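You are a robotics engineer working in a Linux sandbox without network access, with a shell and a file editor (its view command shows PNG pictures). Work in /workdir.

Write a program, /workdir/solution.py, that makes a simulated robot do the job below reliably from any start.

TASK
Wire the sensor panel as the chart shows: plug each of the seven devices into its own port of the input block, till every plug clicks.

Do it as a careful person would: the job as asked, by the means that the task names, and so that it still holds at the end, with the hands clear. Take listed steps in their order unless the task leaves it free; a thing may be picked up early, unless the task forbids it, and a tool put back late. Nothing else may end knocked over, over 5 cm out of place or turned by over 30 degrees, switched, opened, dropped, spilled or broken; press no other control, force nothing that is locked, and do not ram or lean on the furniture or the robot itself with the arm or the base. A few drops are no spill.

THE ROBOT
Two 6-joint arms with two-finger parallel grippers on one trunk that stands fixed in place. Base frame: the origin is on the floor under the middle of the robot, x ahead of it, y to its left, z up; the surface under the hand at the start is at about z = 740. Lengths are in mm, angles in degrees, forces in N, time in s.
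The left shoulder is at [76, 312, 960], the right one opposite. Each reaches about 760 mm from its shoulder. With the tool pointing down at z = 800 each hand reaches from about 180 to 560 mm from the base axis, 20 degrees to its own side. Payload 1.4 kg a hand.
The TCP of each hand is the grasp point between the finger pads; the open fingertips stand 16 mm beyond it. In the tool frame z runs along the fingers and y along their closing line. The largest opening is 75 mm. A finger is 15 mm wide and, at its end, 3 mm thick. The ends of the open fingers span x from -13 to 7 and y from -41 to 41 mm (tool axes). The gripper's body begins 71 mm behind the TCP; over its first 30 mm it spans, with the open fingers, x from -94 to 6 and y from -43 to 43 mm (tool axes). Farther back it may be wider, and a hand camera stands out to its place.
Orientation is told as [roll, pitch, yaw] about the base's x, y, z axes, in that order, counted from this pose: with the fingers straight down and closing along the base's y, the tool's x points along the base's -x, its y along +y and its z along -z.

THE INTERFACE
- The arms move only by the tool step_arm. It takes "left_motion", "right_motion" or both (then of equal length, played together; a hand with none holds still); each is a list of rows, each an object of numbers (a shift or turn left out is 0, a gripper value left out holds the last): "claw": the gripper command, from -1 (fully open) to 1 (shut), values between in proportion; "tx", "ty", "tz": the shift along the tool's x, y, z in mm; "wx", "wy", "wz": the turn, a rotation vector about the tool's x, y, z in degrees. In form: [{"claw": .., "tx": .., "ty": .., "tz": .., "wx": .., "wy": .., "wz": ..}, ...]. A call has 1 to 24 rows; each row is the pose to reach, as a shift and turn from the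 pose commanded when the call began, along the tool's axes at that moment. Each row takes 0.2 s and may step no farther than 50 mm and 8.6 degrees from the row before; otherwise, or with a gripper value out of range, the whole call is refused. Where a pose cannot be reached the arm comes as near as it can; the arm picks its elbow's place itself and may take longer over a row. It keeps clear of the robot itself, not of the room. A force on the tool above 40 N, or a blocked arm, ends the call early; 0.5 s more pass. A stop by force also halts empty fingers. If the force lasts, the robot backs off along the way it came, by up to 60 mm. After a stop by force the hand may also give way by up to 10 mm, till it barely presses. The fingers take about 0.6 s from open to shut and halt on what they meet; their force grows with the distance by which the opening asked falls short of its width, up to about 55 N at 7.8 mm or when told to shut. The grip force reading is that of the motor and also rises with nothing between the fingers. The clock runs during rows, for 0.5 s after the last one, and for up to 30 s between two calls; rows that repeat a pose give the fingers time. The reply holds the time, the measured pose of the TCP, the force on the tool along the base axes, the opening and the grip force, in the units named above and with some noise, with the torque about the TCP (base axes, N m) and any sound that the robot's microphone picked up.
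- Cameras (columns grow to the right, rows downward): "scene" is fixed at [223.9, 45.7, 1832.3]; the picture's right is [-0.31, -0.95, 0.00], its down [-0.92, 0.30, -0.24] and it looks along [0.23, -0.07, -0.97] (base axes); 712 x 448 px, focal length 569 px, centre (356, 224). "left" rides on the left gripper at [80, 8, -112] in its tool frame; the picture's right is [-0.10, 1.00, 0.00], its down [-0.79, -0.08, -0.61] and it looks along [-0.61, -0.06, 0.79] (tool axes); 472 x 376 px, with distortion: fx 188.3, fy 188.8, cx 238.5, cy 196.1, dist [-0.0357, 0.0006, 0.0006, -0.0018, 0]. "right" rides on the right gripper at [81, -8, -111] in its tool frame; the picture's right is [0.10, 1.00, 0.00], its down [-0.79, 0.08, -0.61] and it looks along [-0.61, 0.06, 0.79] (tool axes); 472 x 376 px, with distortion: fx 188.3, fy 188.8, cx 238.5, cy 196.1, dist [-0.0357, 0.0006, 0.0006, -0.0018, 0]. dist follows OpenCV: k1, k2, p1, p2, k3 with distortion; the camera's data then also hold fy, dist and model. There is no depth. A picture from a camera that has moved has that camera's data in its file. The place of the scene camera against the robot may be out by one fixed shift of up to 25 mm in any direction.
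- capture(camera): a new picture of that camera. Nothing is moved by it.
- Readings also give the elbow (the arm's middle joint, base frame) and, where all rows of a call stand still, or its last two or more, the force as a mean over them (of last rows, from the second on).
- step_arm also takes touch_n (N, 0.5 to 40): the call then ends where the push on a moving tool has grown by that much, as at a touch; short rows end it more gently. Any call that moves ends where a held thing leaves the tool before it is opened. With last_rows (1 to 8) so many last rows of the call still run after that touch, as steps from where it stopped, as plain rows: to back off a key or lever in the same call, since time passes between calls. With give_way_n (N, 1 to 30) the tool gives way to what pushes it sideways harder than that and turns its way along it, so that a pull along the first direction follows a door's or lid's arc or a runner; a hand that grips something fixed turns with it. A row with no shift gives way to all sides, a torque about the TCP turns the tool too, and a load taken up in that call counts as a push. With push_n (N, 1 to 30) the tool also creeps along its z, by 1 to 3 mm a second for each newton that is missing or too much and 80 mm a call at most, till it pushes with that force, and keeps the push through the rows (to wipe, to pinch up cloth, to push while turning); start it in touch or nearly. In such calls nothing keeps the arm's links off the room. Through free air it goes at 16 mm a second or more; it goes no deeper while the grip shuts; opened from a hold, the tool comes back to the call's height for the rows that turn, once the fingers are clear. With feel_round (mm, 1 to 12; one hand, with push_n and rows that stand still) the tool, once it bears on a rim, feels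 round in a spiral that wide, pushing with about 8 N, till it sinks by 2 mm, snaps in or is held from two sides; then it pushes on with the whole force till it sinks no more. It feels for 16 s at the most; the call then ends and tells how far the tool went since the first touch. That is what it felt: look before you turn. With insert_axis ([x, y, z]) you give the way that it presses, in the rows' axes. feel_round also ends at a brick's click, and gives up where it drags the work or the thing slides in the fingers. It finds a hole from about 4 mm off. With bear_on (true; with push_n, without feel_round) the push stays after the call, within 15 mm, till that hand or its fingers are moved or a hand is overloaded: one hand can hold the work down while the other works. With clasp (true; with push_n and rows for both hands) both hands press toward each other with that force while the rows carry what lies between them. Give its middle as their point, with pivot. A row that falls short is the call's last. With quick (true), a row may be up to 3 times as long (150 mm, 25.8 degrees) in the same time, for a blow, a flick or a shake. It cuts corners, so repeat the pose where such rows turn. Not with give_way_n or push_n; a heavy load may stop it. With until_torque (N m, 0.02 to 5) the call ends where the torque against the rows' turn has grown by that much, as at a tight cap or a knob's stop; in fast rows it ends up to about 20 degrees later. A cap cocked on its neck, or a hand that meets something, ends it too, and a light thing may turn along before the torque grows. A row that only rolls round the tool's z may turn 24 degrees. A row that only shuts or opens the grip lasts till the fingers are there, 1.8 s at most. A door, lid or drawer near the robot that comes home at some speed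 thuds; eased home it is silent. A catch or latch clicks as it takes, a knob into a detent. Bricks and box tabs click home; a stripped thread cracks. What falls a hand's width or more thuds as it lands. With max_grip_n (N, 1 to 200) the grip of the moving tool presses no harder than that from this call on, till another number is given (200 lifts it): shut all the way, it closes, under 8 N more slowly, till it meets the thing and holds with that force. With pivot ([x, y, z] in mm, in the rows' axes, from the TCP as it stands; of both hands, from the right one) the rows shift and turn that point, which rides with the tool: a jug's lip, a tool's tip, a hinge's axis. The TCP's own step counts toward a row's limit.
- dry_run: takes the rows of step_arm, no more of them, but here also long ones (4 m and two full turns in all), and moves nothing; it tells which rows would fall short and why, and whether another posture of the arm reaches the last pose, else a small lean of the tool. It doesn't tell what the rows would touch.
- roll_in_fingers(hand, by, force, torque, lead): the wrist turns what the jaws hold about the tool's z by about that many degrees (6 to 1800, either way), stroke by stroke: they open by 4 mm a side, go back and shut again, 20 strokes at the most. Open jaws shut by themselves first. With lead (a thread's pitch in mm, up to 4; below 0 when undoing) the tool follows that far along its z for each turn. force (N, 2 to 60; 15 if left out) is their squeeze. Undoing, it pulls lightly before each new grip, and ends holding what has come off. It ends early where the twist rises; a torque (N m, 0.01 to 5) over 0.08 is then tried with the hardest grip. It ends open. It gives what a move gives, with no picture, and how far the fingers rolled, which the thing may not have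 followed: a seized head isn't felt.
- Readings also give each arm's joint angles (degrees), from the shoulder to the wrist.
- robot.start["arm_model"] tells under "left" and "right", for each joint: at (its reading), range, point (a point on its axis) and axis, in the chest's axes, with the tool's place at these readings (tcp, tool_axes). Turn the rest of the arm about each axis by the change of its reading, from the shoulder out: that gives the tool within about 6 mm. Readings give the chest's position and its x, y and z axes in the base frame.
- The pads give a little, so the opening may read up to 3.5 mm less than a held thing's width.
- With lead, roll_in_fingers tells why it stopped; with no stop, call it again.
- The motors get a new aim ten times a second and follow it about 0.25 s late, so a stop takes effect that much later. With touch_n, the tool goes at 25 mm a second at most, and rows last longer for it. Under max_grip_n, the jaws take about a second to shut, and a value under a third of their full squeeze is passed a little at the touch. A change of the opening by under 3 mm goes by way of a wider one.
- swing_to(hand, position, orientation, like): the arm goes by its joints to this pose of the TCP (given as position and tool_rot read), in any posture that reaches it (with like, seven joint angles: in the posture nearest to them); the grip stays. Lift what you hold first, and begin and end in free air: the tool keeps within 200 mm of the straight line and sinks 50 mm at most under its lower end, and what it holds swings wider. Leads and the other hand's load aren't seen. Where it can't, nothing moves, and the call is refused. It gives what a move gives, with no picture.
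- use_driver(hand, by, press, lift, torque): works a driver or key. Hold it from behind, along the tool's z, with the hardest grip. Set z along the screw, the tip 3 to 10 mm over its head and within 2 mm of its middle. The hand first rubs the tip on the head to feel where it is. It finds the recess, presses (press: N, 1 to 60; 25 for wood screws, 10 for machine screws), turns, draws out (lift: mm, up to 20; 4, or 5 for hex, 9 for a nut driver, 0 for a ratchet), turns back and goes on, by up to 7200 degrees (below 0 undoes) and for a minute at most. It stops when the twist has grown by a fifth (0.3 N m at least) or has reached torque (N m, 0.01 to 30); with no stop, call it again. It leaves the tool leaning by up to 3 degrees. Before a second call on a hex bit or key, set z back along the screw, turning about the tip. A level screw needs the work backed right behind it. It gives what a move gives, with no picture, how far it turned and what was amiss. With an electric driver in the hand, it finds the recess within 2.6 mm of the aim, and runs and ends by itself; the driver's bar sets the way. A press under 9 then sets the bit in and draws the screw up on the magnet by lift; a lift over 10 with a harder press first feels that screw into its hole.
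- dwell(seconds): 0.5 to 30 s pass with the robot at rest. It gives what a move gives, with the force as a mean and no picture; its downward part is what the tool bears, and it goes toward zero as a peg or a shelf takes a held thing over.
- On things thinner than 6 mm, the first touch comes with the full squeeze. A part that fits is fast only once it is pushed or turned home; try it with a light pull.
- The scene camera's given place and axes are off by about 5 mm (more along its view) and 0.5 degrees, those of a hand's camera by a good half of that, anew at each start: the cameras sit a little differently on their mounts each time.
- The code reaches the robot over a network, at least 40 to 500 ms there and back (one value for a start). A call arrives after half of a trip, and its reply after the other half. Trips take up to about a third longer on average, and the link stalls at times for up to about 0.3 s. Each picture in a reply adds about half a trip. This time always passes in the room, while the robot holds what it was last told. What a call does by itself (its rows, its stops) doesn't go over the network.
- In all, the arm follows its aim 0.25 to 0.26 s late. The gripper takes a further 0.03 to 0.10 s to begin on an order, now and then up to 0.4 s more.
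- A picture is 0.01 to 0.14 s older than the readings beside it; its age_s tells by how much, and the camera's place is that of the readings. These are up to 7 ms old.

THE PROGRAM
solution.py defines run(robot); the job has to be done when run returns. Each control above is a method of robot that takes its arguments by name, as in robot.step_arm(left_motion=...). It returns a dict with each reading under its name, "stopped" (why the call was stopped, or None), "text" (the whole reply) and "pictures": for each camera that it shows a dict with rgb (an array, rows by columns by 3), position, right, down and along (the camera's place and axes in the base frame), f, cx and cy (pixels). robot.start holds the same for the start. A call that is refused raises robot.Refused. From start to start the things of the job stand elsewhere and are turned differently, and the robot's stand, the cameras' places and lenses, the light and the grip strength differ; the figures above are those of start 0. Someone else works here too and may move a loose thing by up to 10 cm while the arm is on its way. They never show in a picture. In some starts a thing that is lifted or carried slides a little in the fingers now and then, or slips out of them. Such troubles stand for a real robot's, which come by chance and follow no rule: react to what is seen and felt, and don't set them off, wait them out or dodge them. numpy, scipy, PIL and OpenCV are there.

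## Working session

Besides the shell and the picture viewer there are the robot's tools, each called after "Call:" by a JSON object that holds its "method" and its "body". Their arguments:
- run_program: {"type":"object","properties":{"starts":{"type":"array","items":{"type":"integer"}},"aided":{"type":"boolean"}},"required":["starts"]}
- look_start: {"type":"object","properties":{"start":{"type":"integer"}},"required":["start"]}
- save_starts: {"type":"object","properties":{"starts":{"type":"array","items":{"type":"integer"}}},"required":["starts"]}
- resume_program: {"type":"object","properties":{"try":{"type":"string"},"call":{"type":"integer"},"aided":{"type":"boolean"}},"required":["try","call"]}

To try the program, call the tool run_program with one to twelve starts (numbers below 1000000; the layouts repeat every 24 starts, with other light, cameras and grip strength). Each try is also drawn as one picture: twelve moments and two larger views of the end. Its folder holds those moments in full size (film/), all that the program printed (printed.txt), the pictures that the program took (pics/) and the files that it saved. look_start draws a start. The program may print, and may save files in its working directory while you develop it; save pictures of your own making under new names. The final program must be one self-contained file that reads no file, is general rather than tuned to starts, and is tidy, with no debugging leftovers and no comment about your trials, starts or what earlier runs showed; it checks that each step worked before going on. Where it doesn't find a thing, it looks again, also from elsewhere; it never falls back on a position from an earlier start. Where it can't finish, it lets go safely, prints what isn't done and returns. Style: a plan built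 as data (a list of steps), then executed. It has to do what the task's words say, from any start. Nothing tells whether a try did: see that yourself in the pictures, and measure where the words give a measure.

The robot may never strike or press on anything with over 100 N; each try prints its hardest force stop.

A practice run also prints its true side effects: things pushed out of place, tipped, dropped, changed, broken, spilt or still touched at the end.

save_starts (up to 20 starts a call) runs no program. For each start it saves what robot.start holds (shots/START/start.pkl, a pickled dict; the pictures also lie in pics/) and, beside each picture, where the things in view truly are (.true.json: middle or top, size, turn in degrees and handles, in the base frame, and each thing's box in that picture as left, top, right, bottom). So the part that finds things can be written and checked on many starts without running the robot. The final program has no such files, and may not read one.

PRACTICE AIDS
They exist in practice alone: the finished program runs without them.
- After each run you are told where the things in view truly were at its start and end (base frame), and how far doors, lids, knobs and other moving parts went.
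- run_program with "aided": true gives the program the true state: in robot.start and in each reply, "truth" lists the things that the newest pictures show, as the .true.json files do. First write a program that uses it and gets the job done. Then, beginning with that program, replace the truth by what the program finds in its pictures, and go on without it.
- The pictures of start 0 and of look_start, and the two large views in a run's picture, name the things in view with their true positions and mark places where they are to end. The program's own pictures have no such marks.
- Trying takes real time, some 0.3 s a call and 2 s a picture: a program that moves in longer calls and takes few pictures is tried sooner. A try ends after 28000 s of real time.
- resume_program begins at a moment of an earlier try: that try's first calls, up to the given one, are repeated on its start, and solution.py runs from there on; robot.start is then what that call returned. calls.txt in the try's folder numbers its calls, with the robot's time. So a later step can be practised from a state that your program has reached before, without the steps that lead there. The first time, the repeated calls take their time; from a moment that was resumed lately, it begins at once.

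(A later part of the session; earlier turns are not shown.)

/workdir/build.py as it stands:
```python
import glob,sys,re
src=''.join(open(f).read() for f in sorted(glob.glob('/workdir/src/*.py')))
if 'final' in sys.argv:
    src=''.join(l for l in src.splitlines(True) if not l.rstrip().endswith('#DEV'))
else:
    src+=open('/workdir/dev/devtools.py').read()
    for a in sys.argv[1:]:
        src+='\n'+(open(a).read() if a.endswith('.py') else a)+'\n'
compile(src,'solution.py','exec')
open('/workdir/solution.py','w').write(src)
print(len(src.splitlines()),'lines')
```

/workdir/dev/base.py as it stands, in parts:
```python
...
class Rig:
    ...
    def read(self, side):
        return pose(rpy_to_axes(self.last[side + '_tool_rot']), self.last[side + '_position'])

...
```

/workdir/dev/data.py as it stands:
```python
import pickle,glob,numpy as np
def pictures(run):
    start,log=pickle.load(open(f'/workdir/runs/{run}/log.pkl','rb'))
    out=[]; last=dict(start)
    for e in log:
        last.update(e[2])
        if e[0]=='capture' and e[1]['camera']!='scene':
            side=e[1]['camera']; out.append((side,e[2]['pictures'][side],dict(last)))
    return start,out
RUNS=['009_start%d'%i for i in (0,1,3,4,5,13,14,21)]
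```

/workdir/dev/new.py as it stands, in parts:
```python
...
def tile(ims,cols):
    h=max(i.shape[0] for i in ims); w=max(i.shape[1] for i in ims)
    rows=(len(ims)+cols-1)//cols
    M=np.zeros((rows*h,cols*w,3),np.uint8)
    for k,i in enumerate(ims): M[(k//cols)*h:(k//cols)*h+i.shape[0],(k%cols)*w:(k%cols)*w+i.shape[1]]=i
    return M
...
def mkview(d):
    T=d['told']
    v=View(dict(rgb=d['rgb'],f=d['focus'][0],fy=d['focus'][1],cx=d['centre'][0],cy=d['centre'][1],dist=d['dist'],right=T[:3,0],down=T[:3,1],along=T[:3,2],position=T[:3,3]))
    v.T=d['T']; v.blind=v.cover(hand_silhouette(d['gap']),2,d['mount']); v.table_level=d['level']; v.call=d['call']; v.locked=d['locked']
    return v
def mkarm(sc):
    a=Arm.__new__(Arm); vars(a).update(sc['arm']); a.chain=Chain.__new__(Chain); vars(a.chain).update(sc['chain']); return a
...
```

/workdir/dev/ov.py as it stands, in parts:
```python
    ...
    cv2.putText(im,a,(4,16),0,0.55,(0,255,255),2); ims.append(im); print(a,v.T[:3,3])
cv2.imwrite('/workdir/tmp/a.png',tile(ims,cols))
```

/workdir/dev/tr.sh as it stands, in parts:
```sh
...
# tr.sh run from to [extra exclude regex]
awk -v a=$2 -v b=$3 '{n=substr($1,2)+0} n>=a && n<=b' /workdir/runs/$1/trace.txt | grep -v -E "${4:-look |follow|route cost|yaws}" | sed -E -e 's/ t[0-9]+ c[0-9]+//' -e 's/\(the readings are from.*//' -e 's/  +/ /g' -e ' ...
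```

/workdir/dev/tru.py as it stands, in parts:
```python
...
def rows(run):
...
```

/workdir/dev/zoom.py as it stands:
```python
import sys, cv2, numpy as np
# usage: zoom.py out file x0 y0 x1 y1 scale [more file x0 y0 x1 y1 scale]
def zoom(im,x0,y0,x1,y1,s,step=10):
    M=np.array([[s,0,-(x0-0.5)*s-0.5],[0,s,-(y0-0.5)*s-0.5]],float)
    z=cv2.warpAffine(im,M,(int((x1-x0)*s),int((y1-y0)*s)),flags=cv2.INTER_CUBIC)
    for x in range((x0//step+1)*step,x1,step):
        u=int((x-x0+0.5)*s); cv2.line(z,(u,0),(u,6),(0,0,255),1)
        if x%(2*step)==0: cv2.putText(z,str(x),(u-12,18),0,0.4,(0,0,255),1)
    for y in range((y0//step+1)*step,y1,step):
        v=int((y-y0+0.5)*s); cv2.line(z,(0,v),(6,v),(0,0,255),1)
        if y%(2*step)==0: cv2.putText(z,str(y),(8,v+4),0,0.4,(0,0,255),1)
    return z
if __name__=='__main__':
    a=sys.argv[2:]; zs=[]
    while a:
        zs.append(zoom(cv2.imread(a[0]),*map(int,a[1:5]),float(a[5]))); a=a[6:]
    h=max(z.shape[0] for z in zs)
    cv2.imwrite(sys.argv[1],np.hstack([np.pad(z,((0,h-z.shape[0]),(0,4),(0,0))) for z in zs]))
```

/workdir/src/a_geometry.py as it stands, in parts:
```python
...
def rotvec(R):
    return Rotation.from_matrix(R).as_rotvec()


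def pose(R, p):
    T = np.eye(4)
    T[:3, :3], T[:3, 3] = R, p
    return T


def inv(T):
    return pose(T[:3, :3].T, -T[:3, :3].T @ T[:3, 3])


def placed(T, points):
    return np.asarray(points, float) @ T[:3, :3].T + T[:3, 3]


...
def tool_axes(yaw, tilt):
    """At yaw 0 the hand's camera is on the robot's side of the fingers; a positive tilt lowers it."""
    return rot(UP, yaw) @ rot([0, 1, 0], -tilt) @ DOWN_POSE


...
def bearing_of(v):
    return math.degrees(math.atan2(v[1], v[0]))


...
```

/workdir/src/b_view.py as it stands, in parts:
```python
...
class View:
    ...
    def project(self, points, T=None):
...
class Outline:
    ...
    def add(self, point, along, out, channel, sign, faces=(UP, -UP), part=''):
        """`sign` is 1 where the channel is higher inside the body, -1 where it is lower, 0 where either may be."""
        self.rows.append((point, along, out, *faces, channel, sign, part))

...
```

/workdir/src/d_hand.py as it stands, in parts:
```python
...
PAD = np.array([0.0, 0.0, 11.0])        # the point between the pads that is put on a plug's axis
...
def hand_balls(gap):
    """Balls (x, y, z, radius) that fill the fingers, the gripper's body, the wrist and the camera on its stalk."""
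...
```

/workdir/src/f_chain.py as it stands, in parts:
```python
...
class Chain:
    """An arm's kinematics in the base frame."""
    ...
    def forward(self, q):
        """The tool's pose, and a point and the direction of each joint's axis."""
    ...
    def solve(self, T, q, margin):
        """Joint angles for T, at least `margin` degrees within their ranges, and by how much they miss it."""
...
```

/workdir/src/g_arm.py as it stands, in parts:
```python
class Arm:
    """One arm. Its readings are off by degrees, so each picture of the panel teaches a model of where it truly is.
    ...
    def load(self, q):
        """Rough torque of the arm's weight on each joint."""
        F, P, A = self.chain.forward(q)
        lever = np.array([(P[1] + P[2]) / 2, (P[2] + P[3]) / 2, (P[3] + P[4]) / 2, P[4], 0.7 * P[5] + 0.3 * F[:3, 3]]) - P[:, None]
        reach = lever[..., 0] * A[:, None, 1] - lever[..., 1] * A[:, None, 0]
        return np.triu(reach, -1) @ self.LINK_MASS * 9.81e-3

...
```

```bash
cd /workdir && python3 dev/sum.py 021_start4 | cut -c1-200 | head -34; cat dev/prof.py tmp/p1.py tmp/p3.py; ls dev tmp | head -120 | tr '\n' ' '
```

```text
== 021_start4
NETWORK #30 g[59 0 -10 32] z1b33d1s0 h14/0 y-35#51(-2,1,-6)C^1 OK
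NET #72 g[85 0 0 32 33] z0b31d2s0 h14/1 R#83 z2b33d0s1 h14/2 y-25#100(-1,0,-2)C^1 OK
SUPPLY #120 g[85 0 0 32 33] z1b34d2s1 h15/-2 R#132 <STOP#135>z0b38d3s0 z0b37d2s0 z0b37d2s0 h14/2 y20#155(4,-3,0)(-7,0,-1)(-9,0,-4)ppppph14/4 NC
SUPPLY R#190 z1b39d2s-1 z1b39d2s-1 z1b39d2s-1 h14/1 NC
SUPPLY R#217 z0b39d2s-1 z1b40d1s-1 z0b39d2s-1 h14/3 y20#240(11,-1,5)NC
SUPPLY !! the plug does not click
SUPPLY #261 g[63 0 0 32] z1b32d1s2 h14/2 y20#282(5,0,0)(-5,0,0)(-9,-3,-3)ppppph14/7 (0,1,-13)pppppNC
SUPPLY R#339 z1b34d1s0 h14/5 y20#358(-2,0,-3)ppppph14/6 NC
SUPPLY R#378 z1b32d1s-2 h14/7 y20#398(-3,2,-3)ppppph14/6 NC
SUPPLY !! the plug does not click
SUPPLY #430 g[85 0 0 32 33] z1b32d2s5 h14/4 R#442 z2b34d-0s2 h14/2 y20#463(4,-2,0)(-9,2,-4)ppppph14/5 NC
SUPPLY R#493 z1b37d1s2 z1b38d1s2 z2b38d0s2 h14/0 y20#522(-2,1,0)pph14/7 NC
SUPPLY R#536 z2b37d-0s0 z3b37d-0s1 h14/6 NC
SUPPLY !! the plug does not click
SUPPLY #571 g[85 0 0 32 33] z2b35d0s0 h14/0 R#583 z1b28d1s2 z2b28d-0s3 z2b27d0s2 h14/8 y20#612(3,2,0)(-5,1,-6)ppppph14/4 (-12,-1,-8)ppppp(1,-1,-10)pppp<STOP#670>pNC
SUPPLY R#678 z3b38d-1s2 z2b39d-0s2 z2b38d-0s2 h14/4 y20#706(-1,0,0)pph14/7 NC
SUPPLY R#720 z3b40d-1s2 z2b40d-0s2 z3b40d-1s2 h14/2 y20#747(5,0,0)NC
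SUPPLY !! the plug does not click
SUPPLY #767 g[59 0 0 32] z2b33d-0s1 h14/1 y20#790(5,0,-2)(0,-2,0)pp(-13,0,-4)ppppph14/6 (1,1,-10)pppppNC
SUPPLY R#848 z4b37d-2s-1 h14/2 y20#869(3,-2,0)(0,-2,0)pp(-5,0,0)(1,0,-4)C^0 OK
24 V #919 g[85 0 0 32 33] z-0b32d3s-1 h15/1 R#932 z1b19d1s0 z2b18d0s1 z2b18d0s1 h15/-1 NC
24 V R#953 z2b32d0s4 <STOP#961>h0/-3 !! the plug is not in the fingers
24 V #976 g[85 0 -20 32 33] z-0b33d3s1 h14/4 R#989 z1b35d1s0 h14/2 y25#1003(1,-1,-3)pC^-1 OK
BIN B #1025 g[59 0 0 32] z2b34d-0s0 h14/2 y-20#1049(1,-1,-5)C^1 OK
1 #1070 g[63 0 0 32] z2b29d-0s-1 h17/-2 h17/8 y-15#1090(1,-1,-2)ppppp(-2,-1,0)(-6,-3,0)(3,0,-3)pppppNC
1 R#1148 z3b29d-0s1 z3b29d-0s1 z2b29d-0s1 h17/0 y-20#1172(1,0,-2)pC^1 OK
VACUUM #1194 g[59 0 0 32] z1b34d1s1 h14/0 y20#1217(1,0,-5)pC^-1 OK
2 #1240 g[63 8 -10 32] z2b32d-2s1 h14/-1 y20#1258(3,-1,-2)pC^0 OK
BIN A #1280 g[59 0 0 32] z2b35d0s2 h14/1 y-75#1304(-1,4,-1)(-6,3,-1)(-7,4,-1)(0,0,-6)C^1 OK
3 #1352 g[85 0 0 32 33] z1b29d2s-1 h17/0 R#1365 z2b18d0s-2 z2b17d1s2 z2b17d0s2 h18/0 NC
3 R#1387 z1b17d1s-3 z2b17d1s-2 z2b17d0s-2 h18/0 NC
3 R#1410 z1b16d1s-2 z2b16d0s-2 z2b16d0s-2 h18/0 NC
3 !! the plug does not click
exec(open('/workdir/dev/new.py').read())
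import cProfile,pstats
def keep_scene(*a): pass
def scene_state(views,scenes,c):
    sc=scenes[c]; arm=mkarm(sc); b=Bench(); b.plugged=list(sc['plugged']); b.arches=dict(sc['arches']); b.seen_bare=sc['bare']; b.note_table([])
    b.loose[arm.sign]=[Plug(*p,cb) for p,cb in zip(sc['plugs'],sc['cables'])]; b.arrange()
    return arm,b,[mkview(views[k]) for k in sc['views']]
if __name__=='__main__':
    views,scenes=load('018_start3'); arm,b,V=scene_state(views,scenes,[c for c in sorted(scenes) if c>184][0])
    def work():
        t=time.process_time()
        def lap(n):
            nonlocal t; print(n,round(time.process_time()-t,2)); t=time.process_time()
        area=Bench.CELLS[b.top&(arm.sign*Bench.CELLS[...,1]>-40)][:,:2]
        P=find_plugs(V,'yellow',area); lap('find %d'%len(P))
        for p in P: p.cable=trace_cable(V,p,P)[1][1]
        lap('trace'); b.loose[arm.sign]=P
        job=Job.__new__(Job); job.bench=b
        plug,grip,_=job.choose(arm,P); lap('choose')
        b.arrange()
        for pl in SURVEY[:2]: route(arm,b,station(arm,*pl),hand_balls(0)); lap('route survey')
        path=route(arm,b,shifted(grip.tool,45*UP),hand_balls(32)); lap('route pick')
        held=moved(plug,inv(grip.tool)); arm.q=path[-1]; b.lift(plug)
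        T=hang_pose(arm,b,held,'BIN A'); lap('hang')
        path=route(arm,b,T,laden_balls(held)); lap('route hang'); arm.q=path[-1]
        y=best_yaws(arm,b,held,'BIN A'); lap('yaws')
        route(arm,b,upright(held,y[0],SOCKETS['BIN A']+22*UP),laden_balls(held)); lap('route socket')
        v=V[0]; F=PANEL.track(v,v.T,[5,4,3,2,2],(1.2,.005)); lap('track'); arm.learn(F[0],F[2]); lap('learn')
    pr=cProfile.Profile(); pr.runcall(work); pstats.Stats(pr).sort_stats('tottime').print_stats(14)
exec(open('/workdir/dev/prof.py').read().split("if __name__")[0])
import re
LOG=[]
def note(*a): LOG.append(' '.join(str(x) for x in a))
np.set_printoptions(legacy='1.25')
for run in sys.argv[1:]:
    views,scenes=load(run); print('==',run)
    seen=set()
    for c in sorted(scenes):
        arm,b,V=scene_state(views,scenes,c)
        key=(tuple(b.plugged),arm.side)
        if key in seen: continue
        seen.add(key)
        if len(seen)<3 or arm.side=='right' and len(seen)<5:
            print(arm.side,'stations',[None if (q:=arm.joints_for(station(arm,*p),arm.rest)) is None else round(arm.overhang(q)) for p in [REST]+FIRST_VIEWS+SURVEY+ARCH_VIEWS])
        half=[s for s in b.plugged if s in DEVICES and dict(WIRING)[s] not in b.plugged and SOCKETS[s][1]*arm.sign>0]
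        job=Job.__new__(Job); job.bench=b
        P=b.loose[arm.sign]
        if half:
            sock=half[-1]; P=[p for p in P if p.colour==colour_of(sock)]
            P=sorted(P,key=lambda p:cdist([standing(sock).at(54)],p.cable).min())[:1]
        else:
            dev=[d for d,_ in WIRING if d not in b.plugged and SOCKETS[d][1]*arm.sign>0][0]; sock=None
            P=[p for p in P if p.colour==colour_of(dev)]
        t=time.process_time(); LOG.clear()
        try: plug,grip=job.choose(arm,P)
        except Setback: print(c,'none'); continue
        t1=time.process_time()-t; LOG.clear()
        held=moved(plug,inv(grip.tool)); arm.q=arm.joints_for(grip.tool,arm.rest); b.lift(plug)
        regrip_place(arm,b,held,sock); t2=time.process_time()-t
        lay_down_pose(arm,b,held,sock)
        if not sock:
            held=moved(plug,inv(grip_on(plug,33,59,0,0,32).tool)); hang_pose(arm,b,held,dev)
        print(c,sock or '('+dev+')',plug.at(33).round(),round(bearing_of(plug.axis)),grip.way,round(grip.cost,1),grip.then,'t %.1f %.1f %.1f'%(t1,t2,time.process_time()-t),re.sub(r'[ .]+',' ','|'.join(LOG))[:150])
exec(open('/workdir/dev/prof.py').read().split("if __name__")[0])
for d in sorted(glob.glob('/workdir/runs/021*')+glob.glob('/workdir/runs/019*')):
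    run=d.split('/')[-1]; views,scenes=load(run); seen=set(); out=[]
    for c in sorted(scenes):
        sc=scenes[c]
        if not sc['plugged'] or sc['plugged'][-1] not in DEVICES: continue
        sock=sc['plugged'][-1]
        if (SOCKETS[sock][1]>0)!=(sc['side']=='left') or sock in seen: continue
        seen.add(sock)
        arm=mkarm(sc); b=Bench(); b.plugged=list(sc['plugged']); b.arches=dict(sc['arches']); b.seen_bare=sc['bare']; b.note_table([])
        b.loose[arm.sign]=[Plug(*p,cb) for p,cb in zip(sc['plugs'],sc['cables'])]
        P=sorted([p for p in b.loose[arm.sign] if p.colour==colour_of(sock)],key=lambda p:cdist([standing(sock).at(54)],p.cable).min())[:1]
        if not P: continue
        p=P[0]; b.arrange(but=p); v=(p.at(33)-SOCKETS[sock])*[1,arm.sign,0]; hd=bearing_of(p.axis*[1,arm.sign,1])%360
        R=[]
        for lean in (60,63,66):
            g=grip_on(p,33,lean,0,0,24); R.append('%3d%s'%(b.room([g.tool],hand_balls(24))[0,0],' ' if arm.joints_for(g.tool,arm.rest) is not None else 'x'))
        out.append(f"{sock[:5]:5} r{np.hypot(*v[:2]):.0f} b{bearing_of(v):3.0f} tw{(hd-bearing_of(v)+180)%360-180:3.0f} ri{rise_of(p.axis):3.0f}{''.join(R)}")
    for i in range(0,len(out),4): print(run[2:3]+run[-2:],'|'.join(out[i:i+4]))
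dev: arm.py base.py cage.py cam0.py crop.py data.py devtools.py exp1.py exp2.py exp3.py exp4.py exp5.py exp6.py exp7.py exp8.py kin.py lay.py lib.py new.py ov.py prof.py sheet.py show.py sum.py tr.sh tru.py tru2.py vis.py x1.py x2.py x3.py x4.py zoom.py  tmp: a.png arm.py b.png ba.pkl ba.py blobs.py c.png ct.pkl e.py e1.py e2.py ed.py fitm.py fr.py kp.py locks.pkl m0.png m1.png m2.png m3.png m4.png m5.png meas.py mont.py p1.py p2.py p3.py plugs.pkl reach.py s0.txt s1.txt s2.txt s3.txt src_019 t.py t1.py t10.py t2.py t3.py t4.py t5.py t6.py t7.py t8.py t9.py tr.py tr16.pkl z.py z0.png z1.png z2.png 
```

```bash
cd /workdir && cat > tmp/h1.py <<'E'
exec(open('/workdir/dev/tru.py').read().split("if __name__")[0])
import pickle
out=[]
for d in sorted(glob.glob('/workdir/runs/021*')+glob.glob('/workdir/runs/020*')+glob.glob('/workdir/runs/019*')):
    run=d.split('/')[-1]; views,_=load(run)
    for r in rows(run):
        if r['name']=='hold' and r['c'] in views and r['mytilt']>170 and np.abs(r['e']).max()<25:
            v=views[r['c']]
            out.append((run,r['c'],r['step'],r['e'].round(1),r['tilt'],r['mytilt'],r['yaw'],bearing_of(r['ty']),{k:v[k] for k in v if k!='state'},r))
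pickle.dump(out,open('/workdir/tmp/held.pkl','wb'))
print(len(out))
for o in out[::12]: print(o[:8])
E
python3 tmp/h1.py
```

```text
300
('019_start1', 110, 'NETWORK', array([-1.1, -0. ,  2.5]), 16, 180.0, 13.0, 54.97512672045864)
('019_start1', 422, '1', array([-0.8, -1.1,  0.7]), 7, 180.0, 127.0, 70.24210003065778)
('019_start1', 857, '5', array([-1.3, -0.4,  1.6]), 7, 177.43744126687687, 1.0, 70.11483488614456)
('019_start4', 98, 'NET', array([-9.2, -1.1,  2. ]), 10, 180.0, 105.0, 69.51770311022986)
('019_start4', 501, 'BIN A', array([-2.7, -1.2,  0.6]), 7, 180.0, 126.0, 25.53973281830302)
('019_start5', 70, 'NETWORK', array([ 4.3, -0.5,  0.2]), 6, 180.0, 153.0, 24.847205657741586)
('019_start5', 533, 'BIN A', array([ 0.8, -0.8, -0.7]), 2, 180.0, 137.0, 15.717252440214263)
('019_start6', 277, 'BIN B', array([ 0.4, -0.3,  0.1]), 2, 180.0, -171.0, 69.69875001378712)
('019_start7', 262, 'BIN B', array([1.4, 0.2, 0.2]), 1, 180.0, -170.0, 69.87983420716472)
('019_start7', 573, '3', array([-6.1, -0.8, -3.3]), 70, 180.0, 96.0, 68.59226005538089)
('019_start8', 347, '24 V', array([ -6.1,  -0.1, -15.2]), 73, 180.0, 102.0, 113.82289949252942)
('021_start1', 174, 'NETWORK', array([-0.1, -0.2,  0.1]), 3, 180.0, 32.0, 60.333284793053544)
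('021_start1', 777, 'BIN A', array([ 1. , -1.1, -0.8]), 1, 180.0, 140.0, 15.481185927823509)
('021_start1', 970, '3', array([-1.9, -3.6,  0.4]), 3, 177.43744126687687, 35.0, 71.14816421931376)
('021_start1', 1322, '5', array([-23. ,   2. ,   5.1]), 84, 174.26803203480227, -115.0, 69.37012005387383)
('021_start4', 186, 'SUPPLY', array([-9.8, -0.2, -7.2]), 45, 176.37569250599205, 59.0, 110.1201657928353)
('021_start4', 458, 'SUPPLY', array([ 0.1, -0.3,  0.4]), 16, 180.0, 54.0, 109.86568727646868)
('021_start4', 744, 'SUPPLY', array([-3. ,  0.5,  0.4]), 18, 180.0, 46.0, 109.63070227580845)
('021_start4', 1044, 'BIN B', array([ 1.1, -0.4, -0.4]), 2, 180.0, -169.0, 70.29604841360515)
('021_start4', 1428, '3', array([-0.6,  0.1, -0.9]), 4, 180.0, 124.0, 69.62510008398776)
('021_start5', 971, '3', array([ 0.5, -0.5,  0.1]), 3, 180.0, 69.0, 70.18818811449833)
('021_start7', 354, 'VACUUM', array([-0.2, -0.8, -0.2]), 2, 180.0, 49.0, 109.75789996934222)
('021_start8', 459, 'SUPPLY', array([-0.3, -0.7, -0.5]), 2, 177.43744126687687, -80.0, 109.50357323241907)
('021_start8', 1036, '2', array([-1.5, -0.2,  0.6]), 3, 177.43744126687687, 79.0, 110.1739449485569)
('021_start9', 197, '24 V', array([0.6, 0.1, 0.5]), 8, 180.0, -73.0, 116.1805215174935)
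```

```bash
cd /workdir && cat > tmp/h2.py <<'E'
exec(open('/workdir/dev/new.py').read())
H=pickle.load(open('/workdir/tmp/held.pkl','rb'))
def pick(run,c): return next(h for h in H if h[0]==run and h[1]==c)
ims=[]
for run,c in [('021_start1',174),('019_start1',110),('019_start4',98),('021_start4',1044),('019_start1',422),('019_start7',262),('021_start8',459),('021_start4',458),('021_start4',744)]:
    h=pick(run,c); v=mkview(h[8]); u=v.project(PAD[None],h[8]['mount'])[0].round().astype(int)
    im=v.rgb[u[1]-55:u[1]+45,u[0]-35:u[0]+35,::-1]; im=np.clip(im*255/np.percentile(im,99),0,255).astype(np.uint8)
    im=cv2.resize(im,None,fx=5,fy=5,interpolation=cv2.INTER_CUBIC); cv2.putText(im,f'{h[2]} t{h[4]} e{h[3]}',(4,16),0,0.5,(0,0,255),1); ims.append(im)
cv2.imwrite('/workdir/tmp/a.png',tile(ims,5))
E
python3 tmp/h2.py
```

```text
(no output)
```

View /workdir/tmp/a.png

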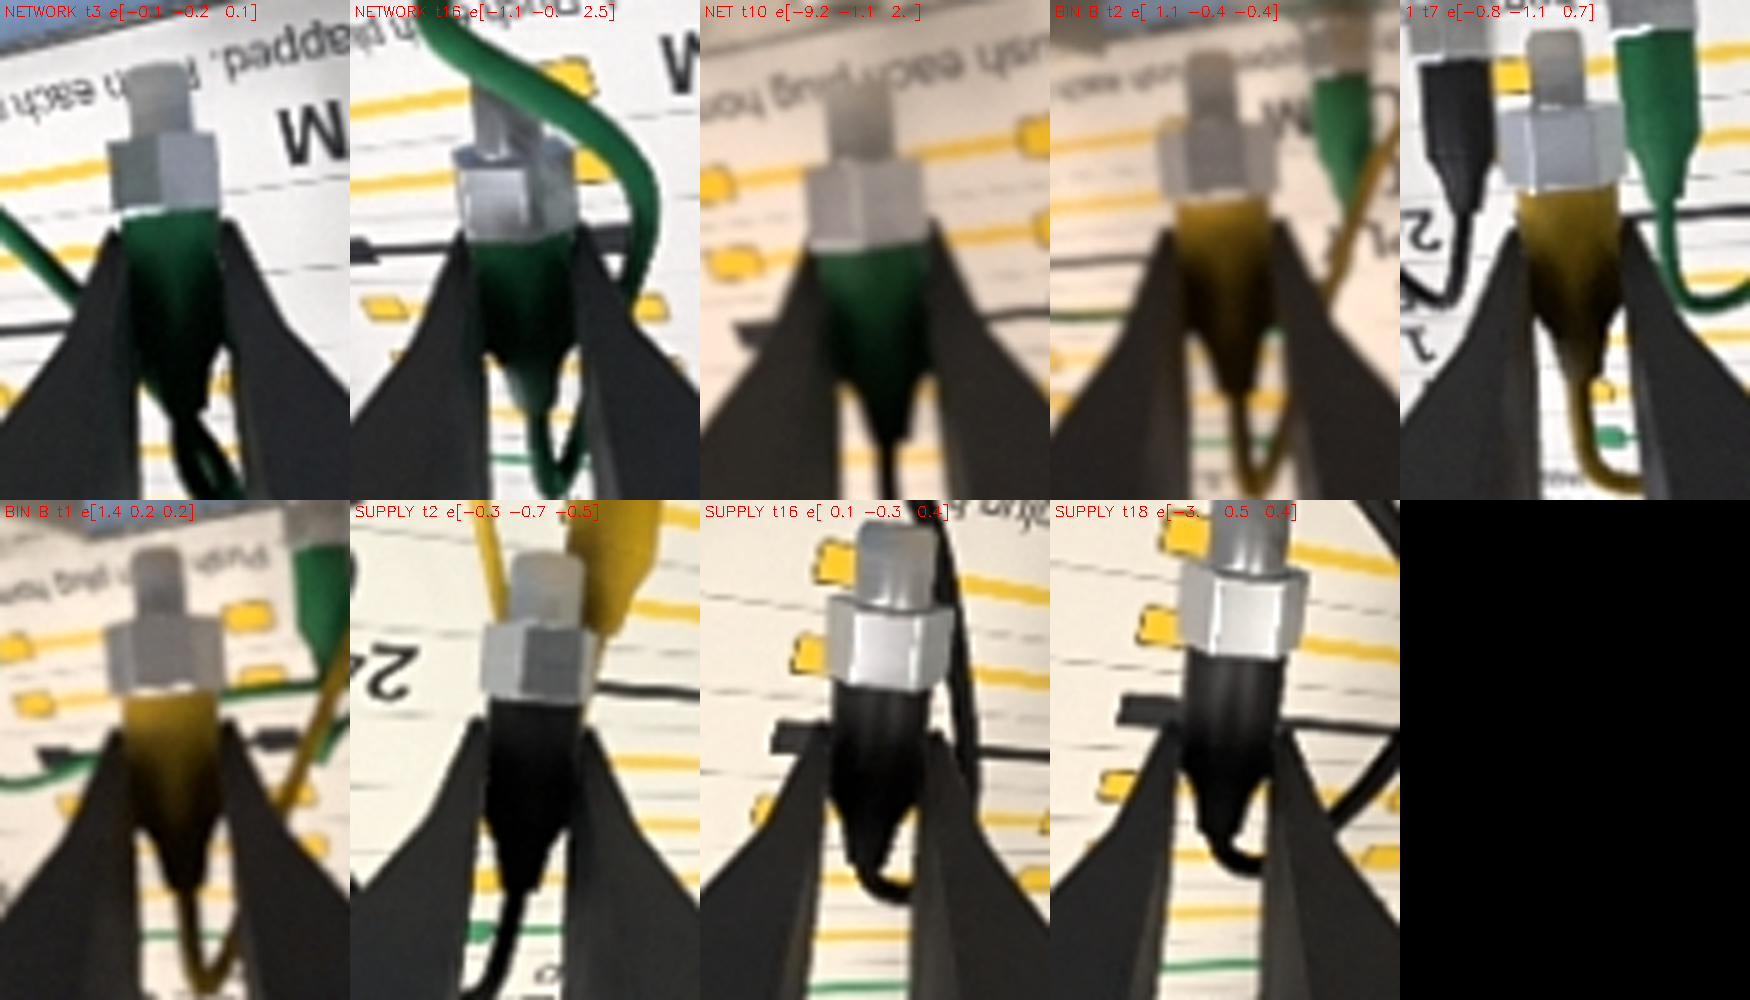

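```bash
cd /workdir && for r in runs/02[01]_* runs/019_*; do n=$(grep -c "body\|out of reach" $r/trace.txt); echo -n "$r $n; "; done; echo; grep -h -A1 "body\|out of reach" runs/021_start4/trace.txt | grep -v '^--' | sed -E -e 's/ t[0-9]+ c[0-9]+//' -e 's/  +/ /g' | cut -c1-330 | head -24
```

```text
runs/020_start6 0; runs/020_start7 0; runs/020_start8 0; runs/021_start1 0; runs/021_start4 39; runs/021_start5 0; runs/021_start7 0; runs/021_start8 2; runs/021_start9 0; runs/019_start1 0; runs/019_start4 2; runs/019_start5 0; runs/019_start6 0; runs/019_start7 0; runs/019_start8 0; 
#1503 call step_arm left F [1.1, -0.9, 4.4] gap 14.2 ["left hand out of reach, approached as far as the arm can: row 11 (row 11: the arm would meet the robot's body; short by 8.0 mm and 0.0 degrees)"]
#1503 follow 1 miss [-1. 0.1 1.7 -2.5 -0.9 0.3] way [-1. -1. 1. -1. -1. -1.] sag [-0.48 0.21 -0.6 0.26 -0.9 -0.35] stick [0.8 0.7 1. 1.3 1.1 1.1] q [ 10. -55. 145. 35. 90. 0.] F [1.1, -0.9, 4.4]
#1535 call step_arm left F [1.1, -2.5, 3.6] gap 14.3 ["left hand out of reach, approached as far as the arm can: row 11 (row 11: the arm would meet the robot's body; short by 4.0 mm and 0.0 degrees)"]
#1535 follow 1 miss [ 0.49 -0.33 0.88 -0.78 0.64 0.65] way [-1. -1. 1. -1. -1. -1.] sag [-0.44 0.01 -0.08 -0.33 -0.61 -0.35] stick [0.9 0.7 0.9 1.2 1.1 1.1] q [ 9. -56. 147. 32. 88. -0.] F [1.1, -2.5, 3.6]
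#1565 call step_arm left F [1.5, 3.6, 3.7] gap 14.4 ["left hand out of reach, approached as far as the arm can: row 10 (row 10: the arm would meet the robot's body; short by 7.0 mm and 0.0 degrees)"]
#1565 follow 1 miss [ 0.2 -1.3 3.6 -2.5 -0. -0.4] way [ 1. -1. 1. -1. 1. 1.] sag [ 0.11 -0.06 -0.07 -0.37 0.36 0.13] stick [0.9 0.9 0.8 1.2 1.2 1.1] q [ 9. -60. 148. 31. 89. 1.] F [1.5, 3.6, 3.7]
#1610 call step_arm left F [1.2, 1.0, 4.0] gap 14.2 ["left hand out of reach, approached as far as the arm can: row 12 (row 12: the arm would meet the robot's body; short by 3.0 mm and 0.0 degrees)"]
#1610 follow 1 miss [ 0.1 -0.7 1.1 -1.2 -0. -0.3] way [ 1. -1. 1. -1. 1. 1.] sag [ 0.01 0.09 -0.24 -0.26 0.13 -0.02] stick [0.8 0.9 0.9 1.3 1.2 1.2] q [ 9. -55. 145. 35. 89. 1.] F [1.2, 1.0, 4.0]
#1822 call step_arm right F [-1.6, -0.2, 0.2] gap 14.2 ["right hand out of reach, approached as far as the arm can: row 5 (row 5: the arm would meet the robot's body; short by 9.0 mm and 4.0 degrees)"]
#1822 pressed 18 -11 F [-1.6, -0.2, 0.2] tip [-0. 0.1 -1.9] False
#1833 call step_arm right F [-1.4, 0.2, -1.5] gap 14.2 ["right hand out of reach, approached as far as the arm can: row 4 (row 4: the arm would meet the robot's body; short by 5.0 mm and 2.0 degrees)"]
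#1833 pressed 18 -10 F [-1.4, 0.2, -1.5] tip [-0.5 0.2 -2. ] False
#1867 call step_arm right F [1.2, -0.6, 7.3] gap 14.2 ["right hand out of reach, approached as far as the arm can: row 5 (row 5: the arm would meet the robot's body; short by 4.0 mm and 1.0 degrees)"]
#1867 pressed 18 0 F [1.2, -0.6, 7.3] tip [-0.5 0.4 -2. ] False
#1880 call step_arm right F [1.4, 1.5, 7.0] gap 14.2 ["right hand out of reach, approached as far as the arm can: row 5 (row 5: the arm would meet the robot's body; short by 6.0 mm and 1.0 degrees)"]
#1880 pressed 18 0 F [1.4, 1.5, 7.0] tip [-0.5 -0.2 -3.6] False
#1901 call step_arm right F [-1.3, -0.4, 7.0] gap 14.2 ["right hand out of reach, approached as far as the arm can: row 6 (row 6: the arm would meet the robot's body; short by 7.0 mm and 1.0 degrees)"]
#1901 pressed 18 0 F [-1.3, -0.4, 7.0] tip [-1.2 1.3 -2. ] False
#1943 call step_arm right F [4.9, 2.7, 0.7] gap 14.1 ["right hand out of reach, approached as far as the arm can: row 6 (row 6: the arm would meet the robot's body; short by 8.0 mm and 3.0 degrees)"]
#1943 follow 1 miss [ -6.1 31.2 -2.5 -34.8 -4.4 -4.6] way [-1. 1. -1. -1. -1. -1.] sag [ 0.02 -0.03 0.1 0.08 0.15 0.1 ] stick [0.7 0.9 1. 1.3 0.9 1.2] q [ 47. -32. 167. -9. 117. 17.] F [4.9, 2.7, 0.7]
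#1945 call step_arm right F [-6.3, -5.1, 7.9] gap 14.1 ["right hand out of reach, approached as far as the arm can: row 1 (row 1: the arm would meet the robot's body; short by 4.0 mm and 1.0 degrees)"]
#1945 follow 1 miss [ -2.9 29.5 -3.9 -30.8 2.1 0.3] way [-1. 1. -1. -1. 1. 1.] sag [ 0.02 -0.03 0.1 0.08 0.15 0.1 ] stick [0.7 0.9 1. 1.3 0.9 1.2] q [ 46. -29. 167. -10. 117. 17.] F [-6.3, -5.1, 7.9]
#1947 call step_arm right F [-4.4, -3.1, 5.6] gap 14.1 ["right hand out of reach, approached as far as the arm can: row 1 (row 1: the arm would meet the robot's body; short by 15.0 mm and 3.0 degrees)"]
#1947 follow 1 miss [ -0.4 30.2 -6. -26.8 8.3 5.3] way [-1. 1. -1. -1. 1. 1.] sag [ 0.02 -0.03 0.1 0.08 0.15 0.1 ] stick [0.7 0.9 1. 1.3 0.9 1.2] q [ 46. -29. 167. -10. 117. 17.] F [-4.4, -3.1, 5.6]
```

```bash
cd /workdir && python3 - <<'E'
import pickle,glob,numpy as np
np.set_printoptions(precision=1,suppress=True,linewidth=200)
s=pickle.load(open(glob.glob('shots/4/start.pkl')[0],'rb'))
for side in ('left','right'):
    m=s['arm_model'][side]
    for k in m: print(side,k,np.array(m[k]).round(1).tolist())
E
ls shots | tr '\n' ' '; ls runs/021_start4/film
```

```text
left at [43.8, 15.7, 0.0, 88.7, 75.2, 90.6, 43.1]
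left range [[-148.0, 173.0], [-88.0, 118.0], [0.0, 0.0], [2.0, 175.0], [-88.0, 88.0], [2.0, 178.0], [-118.0, 118.0]]
left point [[60.0, 300.0, -40.9], [74.4, 286.1, 0.0], [74.4, 286.1, 0.0], [126.1, 236.6, 254.1], [308.3, 62.1, 251.2], [337.2, 34.4, 177.5], [309.1, 61.9, 141.9]]
left axis [[0.0, 0.0, -1.0], [0.7, 0.7, 0.0], [0.0, 0.0, 0.0], [0.7, 0.7, 0.0], [0.7, 0.7, 0.0], [0.7, -0.7, 0.0], [-0.0, -0.0, 1.0]]
0 1 10 11 12 13 14 15 16 17 18 19 2 20 21 22 23 3 4 5 6 7 8 9 00_0s.png
01_854s.png
02_1139s.png
03_1552s.png
04_2047s.png
05_2334s.png
06_2520s.png
07_2693s.png
08_2815s.png
09_3217s.png
10_3574s.png
11_4134s.pngTraceback (most recent call last):
  File "<stdin>", line 6, in <module>
numpy._core._exceptions._UFuncOutputCastingError: Cannot cast ufunc 'multiply' output from dtype('float64') to dtype('bool') with casting rule 'same_kind'
```

```bash
cd /workdir && cat > tmp/q1.py <<'E'
exec(open('/workdir/dev/prof.py').read().split("if __name__")[0])
np.set_printoptions(precision=0,legacy='1.25')
M=[]
for d in sorted(glob.glob('/workdir/runs/021*')+glob.glob('/workdir/runs/019*')):
    f=open(d+'/views.pkl','rb'); ch={}; mv=[]
    while True:
        try: k,x=pickle.load(f)
        except Exception: break
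        if k=='scene' and x['side'] not in ch: ch[x['side']]=mkarm(x).chain
        if k=='move': mv.append(x)
    for m in mv:
        if m['side'] in ch:
            c=ch[m['side']]; F,P,A=c.forward(m['q']); B=hand_balls(14); pts=placed(F,B[:,:3]); s=1 if m['side']=='left' else -1
            dax=np.hypot(*(pts[:,:2]-P[0][:2]).T)-B[:,3]; i=dax.argmin()
            M.append((d[-10:],m['call'],m['side'][0],m['cut'],m['q'].round(),round(dax[i]),pts[i].round(),B[i],P[2].round()))
M.sort(key=lambda m:m[5]); seen=set()
for m in M:
    key=(m[0],m[5]//6,m[3])
    if key in seen: continue
    seen.add(key); print(*m)
    if len(seen)>14: break
print(); M.sort(key=lambda m:m[4][1]); seen=set()
for m in M:
    key=(m[0],m[4][1]//4,m[3])
    if key in seen: continue
    seen.add(key); print(*m)
    if len(seen)>12: break
E
python3 tmp/q1.py
```

```text
021_start4 1563 l False [  8. -55. 134.  40.  87.   0.] -2 [ 103.  297. 1214.] [ -44.    0. -230.   45.] [-133.  328. 1113.]
021_start4 1565 l True [  9. -60. 148.  31.  89.   1.] -2 [ 103.  295. 1155.] [ -44.    0. -230.   45.] [-146.  332. 1092.]
021_start4 1501 l False [ 10. -50. 128.  47.  91.   1.] 8 [ 111.  290. 1232.] [ -44.    0. -230.   45.] [-120.  333. 1128.]
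021_start4 1535 l True [  9. -56. 147.  32.  88.  -0.] 10 [ 115.  294. 1158.] [ -44.    0. -230.   45.] [-137.  330. 1107.]
021_start4 1608 l False [  9. -49. 127.  47.  88.   0.] 12 [ 116.  294. 1236.] [ -44.    0. -230.   45.] [-118.  327. 1133.]
019_start4 816 l False [ 10. -49. 128.  46.  90.   1.] 13 [ 117.  290. 1233.] [ -44.    0. -230.   45.] [-117.  331. 1133.]
019_start4 818 l True [  9. -55. 146.  34.  88.   0.] 13 [ 118.  293. 1163.] [ -44.    0. -230.   45.] [-134.  330. 1112.]
021_start4 1610 l True [  9. -55. 145.  35.  89.   1.] 14 [ 118.  292. 1165.] [ -44.    0. -230.   45.] [-133.  330. 1113.]
021_start8 1636 r False [ -3. -46. 126.  42.  81.  -8.] 26 [ 129. -314. 1238.] [ -44.    0. -230.   45.] [-110. -292. 1143.]
019_start8 228 r False [ 11. -47. 132.  29.  91.  -1.] 31 [ 135. -284. 1215.] [ -44.    0. -230.   45.] [-110. -332. 1141.]
019_start6 123 r False [ 13. -50. 149.  27.  91.  -1.] 32 [ 135. -281. 1146.] [ -44.    0. -230.   45.] [-118. -340. 1129.]
019_start7 45 l False [-12. -51. 146.  26.  71. -16.] 34 [ 130.  336. 1156.] [ -44.    0. -230.   45.] [-121.  261. 1126.]
019_start6 43 l False [ 10. -45. 129.  36.  88.  -2.] 36 [ 140.  288. 1225.] [ -44.    0. -230.   45.] [-104.  328. 1147.]
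019_start4 821 l True [ 24. -49. 151.  25.  99.   8.] 37 [ 131.  258. 1133.] [ -44.    0. -230.   45.] [-104.  372. 1133.]
019_start4 634 l False [  5. -45. 133.  34.  86.  -2.] 38 [ 143.  297. 1211.] [ -44.    0. -230.   45.] [-107.  314. 1146.]

021_start4 1565 l True [  9. -60. 148.  31.  89.   1.] -2 [ 103.  295. 1155.] [ -44.    0. -230.   45.] [-146.  332. 1092.]
021_start4 1535 l True [  9. -56. 147.  32.  88.  -0.] 10 [ 115.  294. 1158.] [ -44.    0. -230.   45.] [-137.  330. 1107.]
021_start4 1563 l False [  8. -55. 134.  40.  87.   0.] -2 [ 103.  297. 1214.] [ -44.    0. -230.   45.] [-133.  328. 1113.]
019_start4 818 l True [  9. -55. 146.  34.  88.   0.] 13 [ 118.  293. 1163.] [ -44.    0. -230.   45.] [-134.  330. 1112.]
021_start8 1638 r False [ -2. -52. 145.  29.  81.  -8.] 26 [ 129. -313. 1165.] [ -44.    0. -230.   45.] [-127. -292. 1123.]
019_start8 230 r False [ 11. -51. 150.  15.  92.  -0.] 32 [ 135. -283. 1142.] [ -44.    0. -230.   45.] [-121. -335. 1127.]
019_start7 45 l False [-12. -51. 146.  26.  71. -16.] 34 [ 130.  336. 1156.] [ -44.    0. -230.   45.] [-121.  261. 1126.]
021_start4 1501 l False [ 10. -50. 128.  47.  91.   1.] 8 [ 111.  290. 1232.] [ -44.    0. -230.   45.] [-120.  333. 1128.]
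019_start6 123 r False [ 13. -50. 149.  27.  91.  -1.] 32 [ 135. -281. 1146.] [ -44.    0. -230.   45.] [-118. -340. 1129.]
019_start4 816 l False [ 10. -49. 128.  46.  90.   1.] 13 [ 117.  290. 1233.] [ -44.    0. -230.   45.] [-117.  331. 1133.]
019_start4 821 l True [ 24. -49. 151.  25.  99.   8.] 37 [ 131.  258. 1133.] [ -44.    0. -230.   45.] [-104.  372. 1133.]
019_start4 636 l False [  5. -48. 151.  19.  85.  -2.] 39 [ 144.  298. 1134.] [ -44.    0. -230.   45.] [-117.  315. 1136.]
019_start5 228 r False [  6. -48. 147.  26.  88.  -4.] 39 [ 144. -293. 1152.] [ -44.    0. -230.   45.] [-115. -318. 1137.]
```

View /workdir/runs/021_start4/film/09_3217s.png

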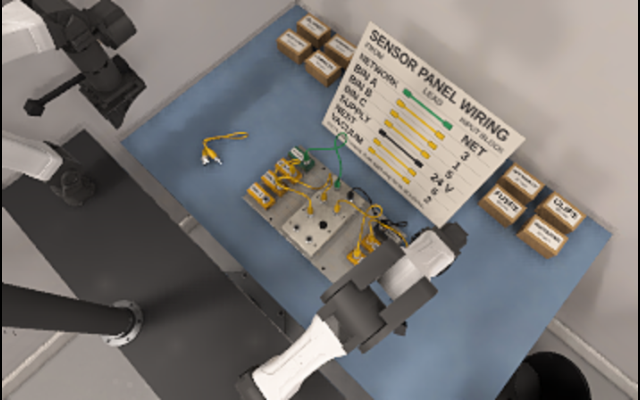

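```bash
cd /workdir && cat > dev/x5.py <<'E'
def _probe(robot):
    rnd=np.random.default_rng(1); out=[]
    for side in ('right','left'):
        arm=Arm(robot,side); s=arm.sign; n=0
        while n<(220 if side=='right' else 80):
            yaw,tilt=rnd.uniform(-100,100),rnd.choice([0,15,30,45,60,60,60,66])
            p=np.array([rnd.uniform(120,400),s*rnd.uniform(40,460),rnd.choice([760,790,830,900,1000,1080])])
            T=pose(tool_axes(yaw,tilt),p)
            q,miss=arm.chain.solve(T,arm.rest,1.0)
            if miss>1 or (q[2]<140 and q[1]>-40): continue
            mid=np.array([q[0],10,110,60,90,0.]); qs=[arm.q+(mid-arm.q)*k/3 for k in (1,2,3)]+[mid+(q-mid)*k for k in np.linspace(0.2,1,21)]
            D=[inv(arm.reading)@arm.chain.forward(x)[0] for x in qs]
            rows=[dict(zip(('tx','ty','tz','wx','wy','wz'),np.r_[d[:3,3],np.degrees(rotvec(d[:3,:3]))].round(3).tolist())) for d in D]
            try: text=robot.dry_run(**{side+'_motion':rows})['text']
            except robot.Refused as why: text='REFUSED '+str(why)
            out.append((side,np.array(qs),text)); n+=1
        out.append((side,vars(arm.chain),None))
    _pickle.dump(out,open('probe.pkl','wb'))
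run=_probe
E
python3 build.py dev/x5.py
```

```text
1762 lines
```

Call:
{"method": "run_program", "body": {"starts": [4]}}

```text
start 4: the program ran to its end; ended at 52 s after 300 calls; force stops 0; side effects: none; picture: runs/022_start4/film.png
truly, at the start (base frame, mm): green lead middle [522.0, 220.0, 743.0]; green plug middle [575.0, 139.0, 748.0], turned 23.0 degrees; green plug middle [535.0, 124.0, 748.0], turned 23.0 degrees; yellow lead middle [450.0, 239.0, 743.0]; yellow plug middle [477.0, 147.0, 748.0], turned 6.0 degrees; yellow plug middle [435.0, 144.0, 748.0], turned 6.0 degrees; yellow lead middle [360.0, 206.0, 743.0]; yellow plug middle [380.0, 111.0, 748.0], turned 1.0 degrees; yellow plug middle [338.0, 112.0, 748.0], turned 1.0 degrees; yellow lead middle [253.0, 223.0, 743.0]; yellow plug middle [271.0, 128.0, 748.0], turned 0.0 degrees; yellow plug middle [229.0, 129.0, 748.0], turned 0.0 degrees; black lead middle [575.0, -422.0, 743.0]; black plug middle [550.0, -329.0, 748.0], turned 30.0 degrees; black plug middle [513.0, -348.0, 748.0], turned 30.0 degrees; yellow lead middle [441.0, -457.0, 743.0]
truly, at the end (base frame, mm): green lead middle [522.0, 220.0, 743.0]; green plug middle [575.0, 139.0, 748.0], turned 23.0 degrees; green plug middle [535.0, 124.0, 748.0], turned 23.0 degrees; yellow lead middle [450.0, 239.0, 743.0]; yellow plug middle [477.0, 147.0, 748.0], turned 6.0 degrees; yellow plug middle [435.0, 144.0, 748.0], turned 6.0 degrees; yellow lead middle [360.0, 206.0, 743.0]; yellow plug middle [380.0, 111.0, 748.0], turned 1.0 degrees; yellow plug middle [338.0, 112.0, 748.0], turned 1.0 degrees; yellow lead middle [253.0, 223.0, 743.0]; yellow plug middle [271.0, 128.0, 748.0], turned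 0.0 degrees; yellow plug middle [229.0, 129.0, 748.0], turned 0.0 degrees; black lead middle [575.0, -422.0, 743.0]; black plug middle [550.0, -329.0, 748.0], turned 30.0 degrees; black plug middle [513.0, -348.0, 748.0], turned 30.0 degrees; yellow lead middle [441.0, -457.0, 743.0]
```

```bash
cd /workdir && cat > tmp/q2.py <<'E'
exec(open('/workdir/dev/new.py').read())
import re,collections
np.set_printoptions(precision=0,legacy='1.25')
O=pickle.load(open('runs/022_start4/probe.pkl','rb'))
ch={}
for s,x,t in O:
    if t is None: c=Chain.__new__(Chain); vars(c).update(x); ch[s]=c
C=collections.Counter(re.sub(r'[\d.]+','N',t)[:260] for s,x,t in O if t)
for k,v in C.most_common(6): print(v,k)
E
python3 tmp/q2.py
```

```text
171 every row is in reach
15 right hand would fall short: row N, N, N, N, N, N, N, N, N, N, N, N, N, N, N, N, N, N, N, N, N, N (row N: the arm would meet the other arm; short by N mm and N degrees; no clear posture reaches the last pose from here)
4 right hand would fall short: row N, N, N, N (row N: the arm would meet the robot's body; short by N mm and N degrees; no clear posture reaches the last pose from here; it does with the tool turned by [-N, N, N] degrees about the base axes)
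4 right hand would fall short: row N, N, N, N, N (row N: the arm would meet the robot's body; short by N mm and N degrees; no clear posture reaches the last pose from here)
4 right hand would fall short: row N (row N: the arm would meet the robot's body; short by N mm and N degrees; no clear posture reaches the last pose from here; it does with the tool turned by [-N, N, N] degrees about the base axes)
3 right hand would fall short: row N, N, N (row N: the arm would meet the robot's body; short by N mm and N degrees; no clear posture reaches the last pose from here; it does with the tool turned by [-N, N, -N] degrees about the base axes)
```

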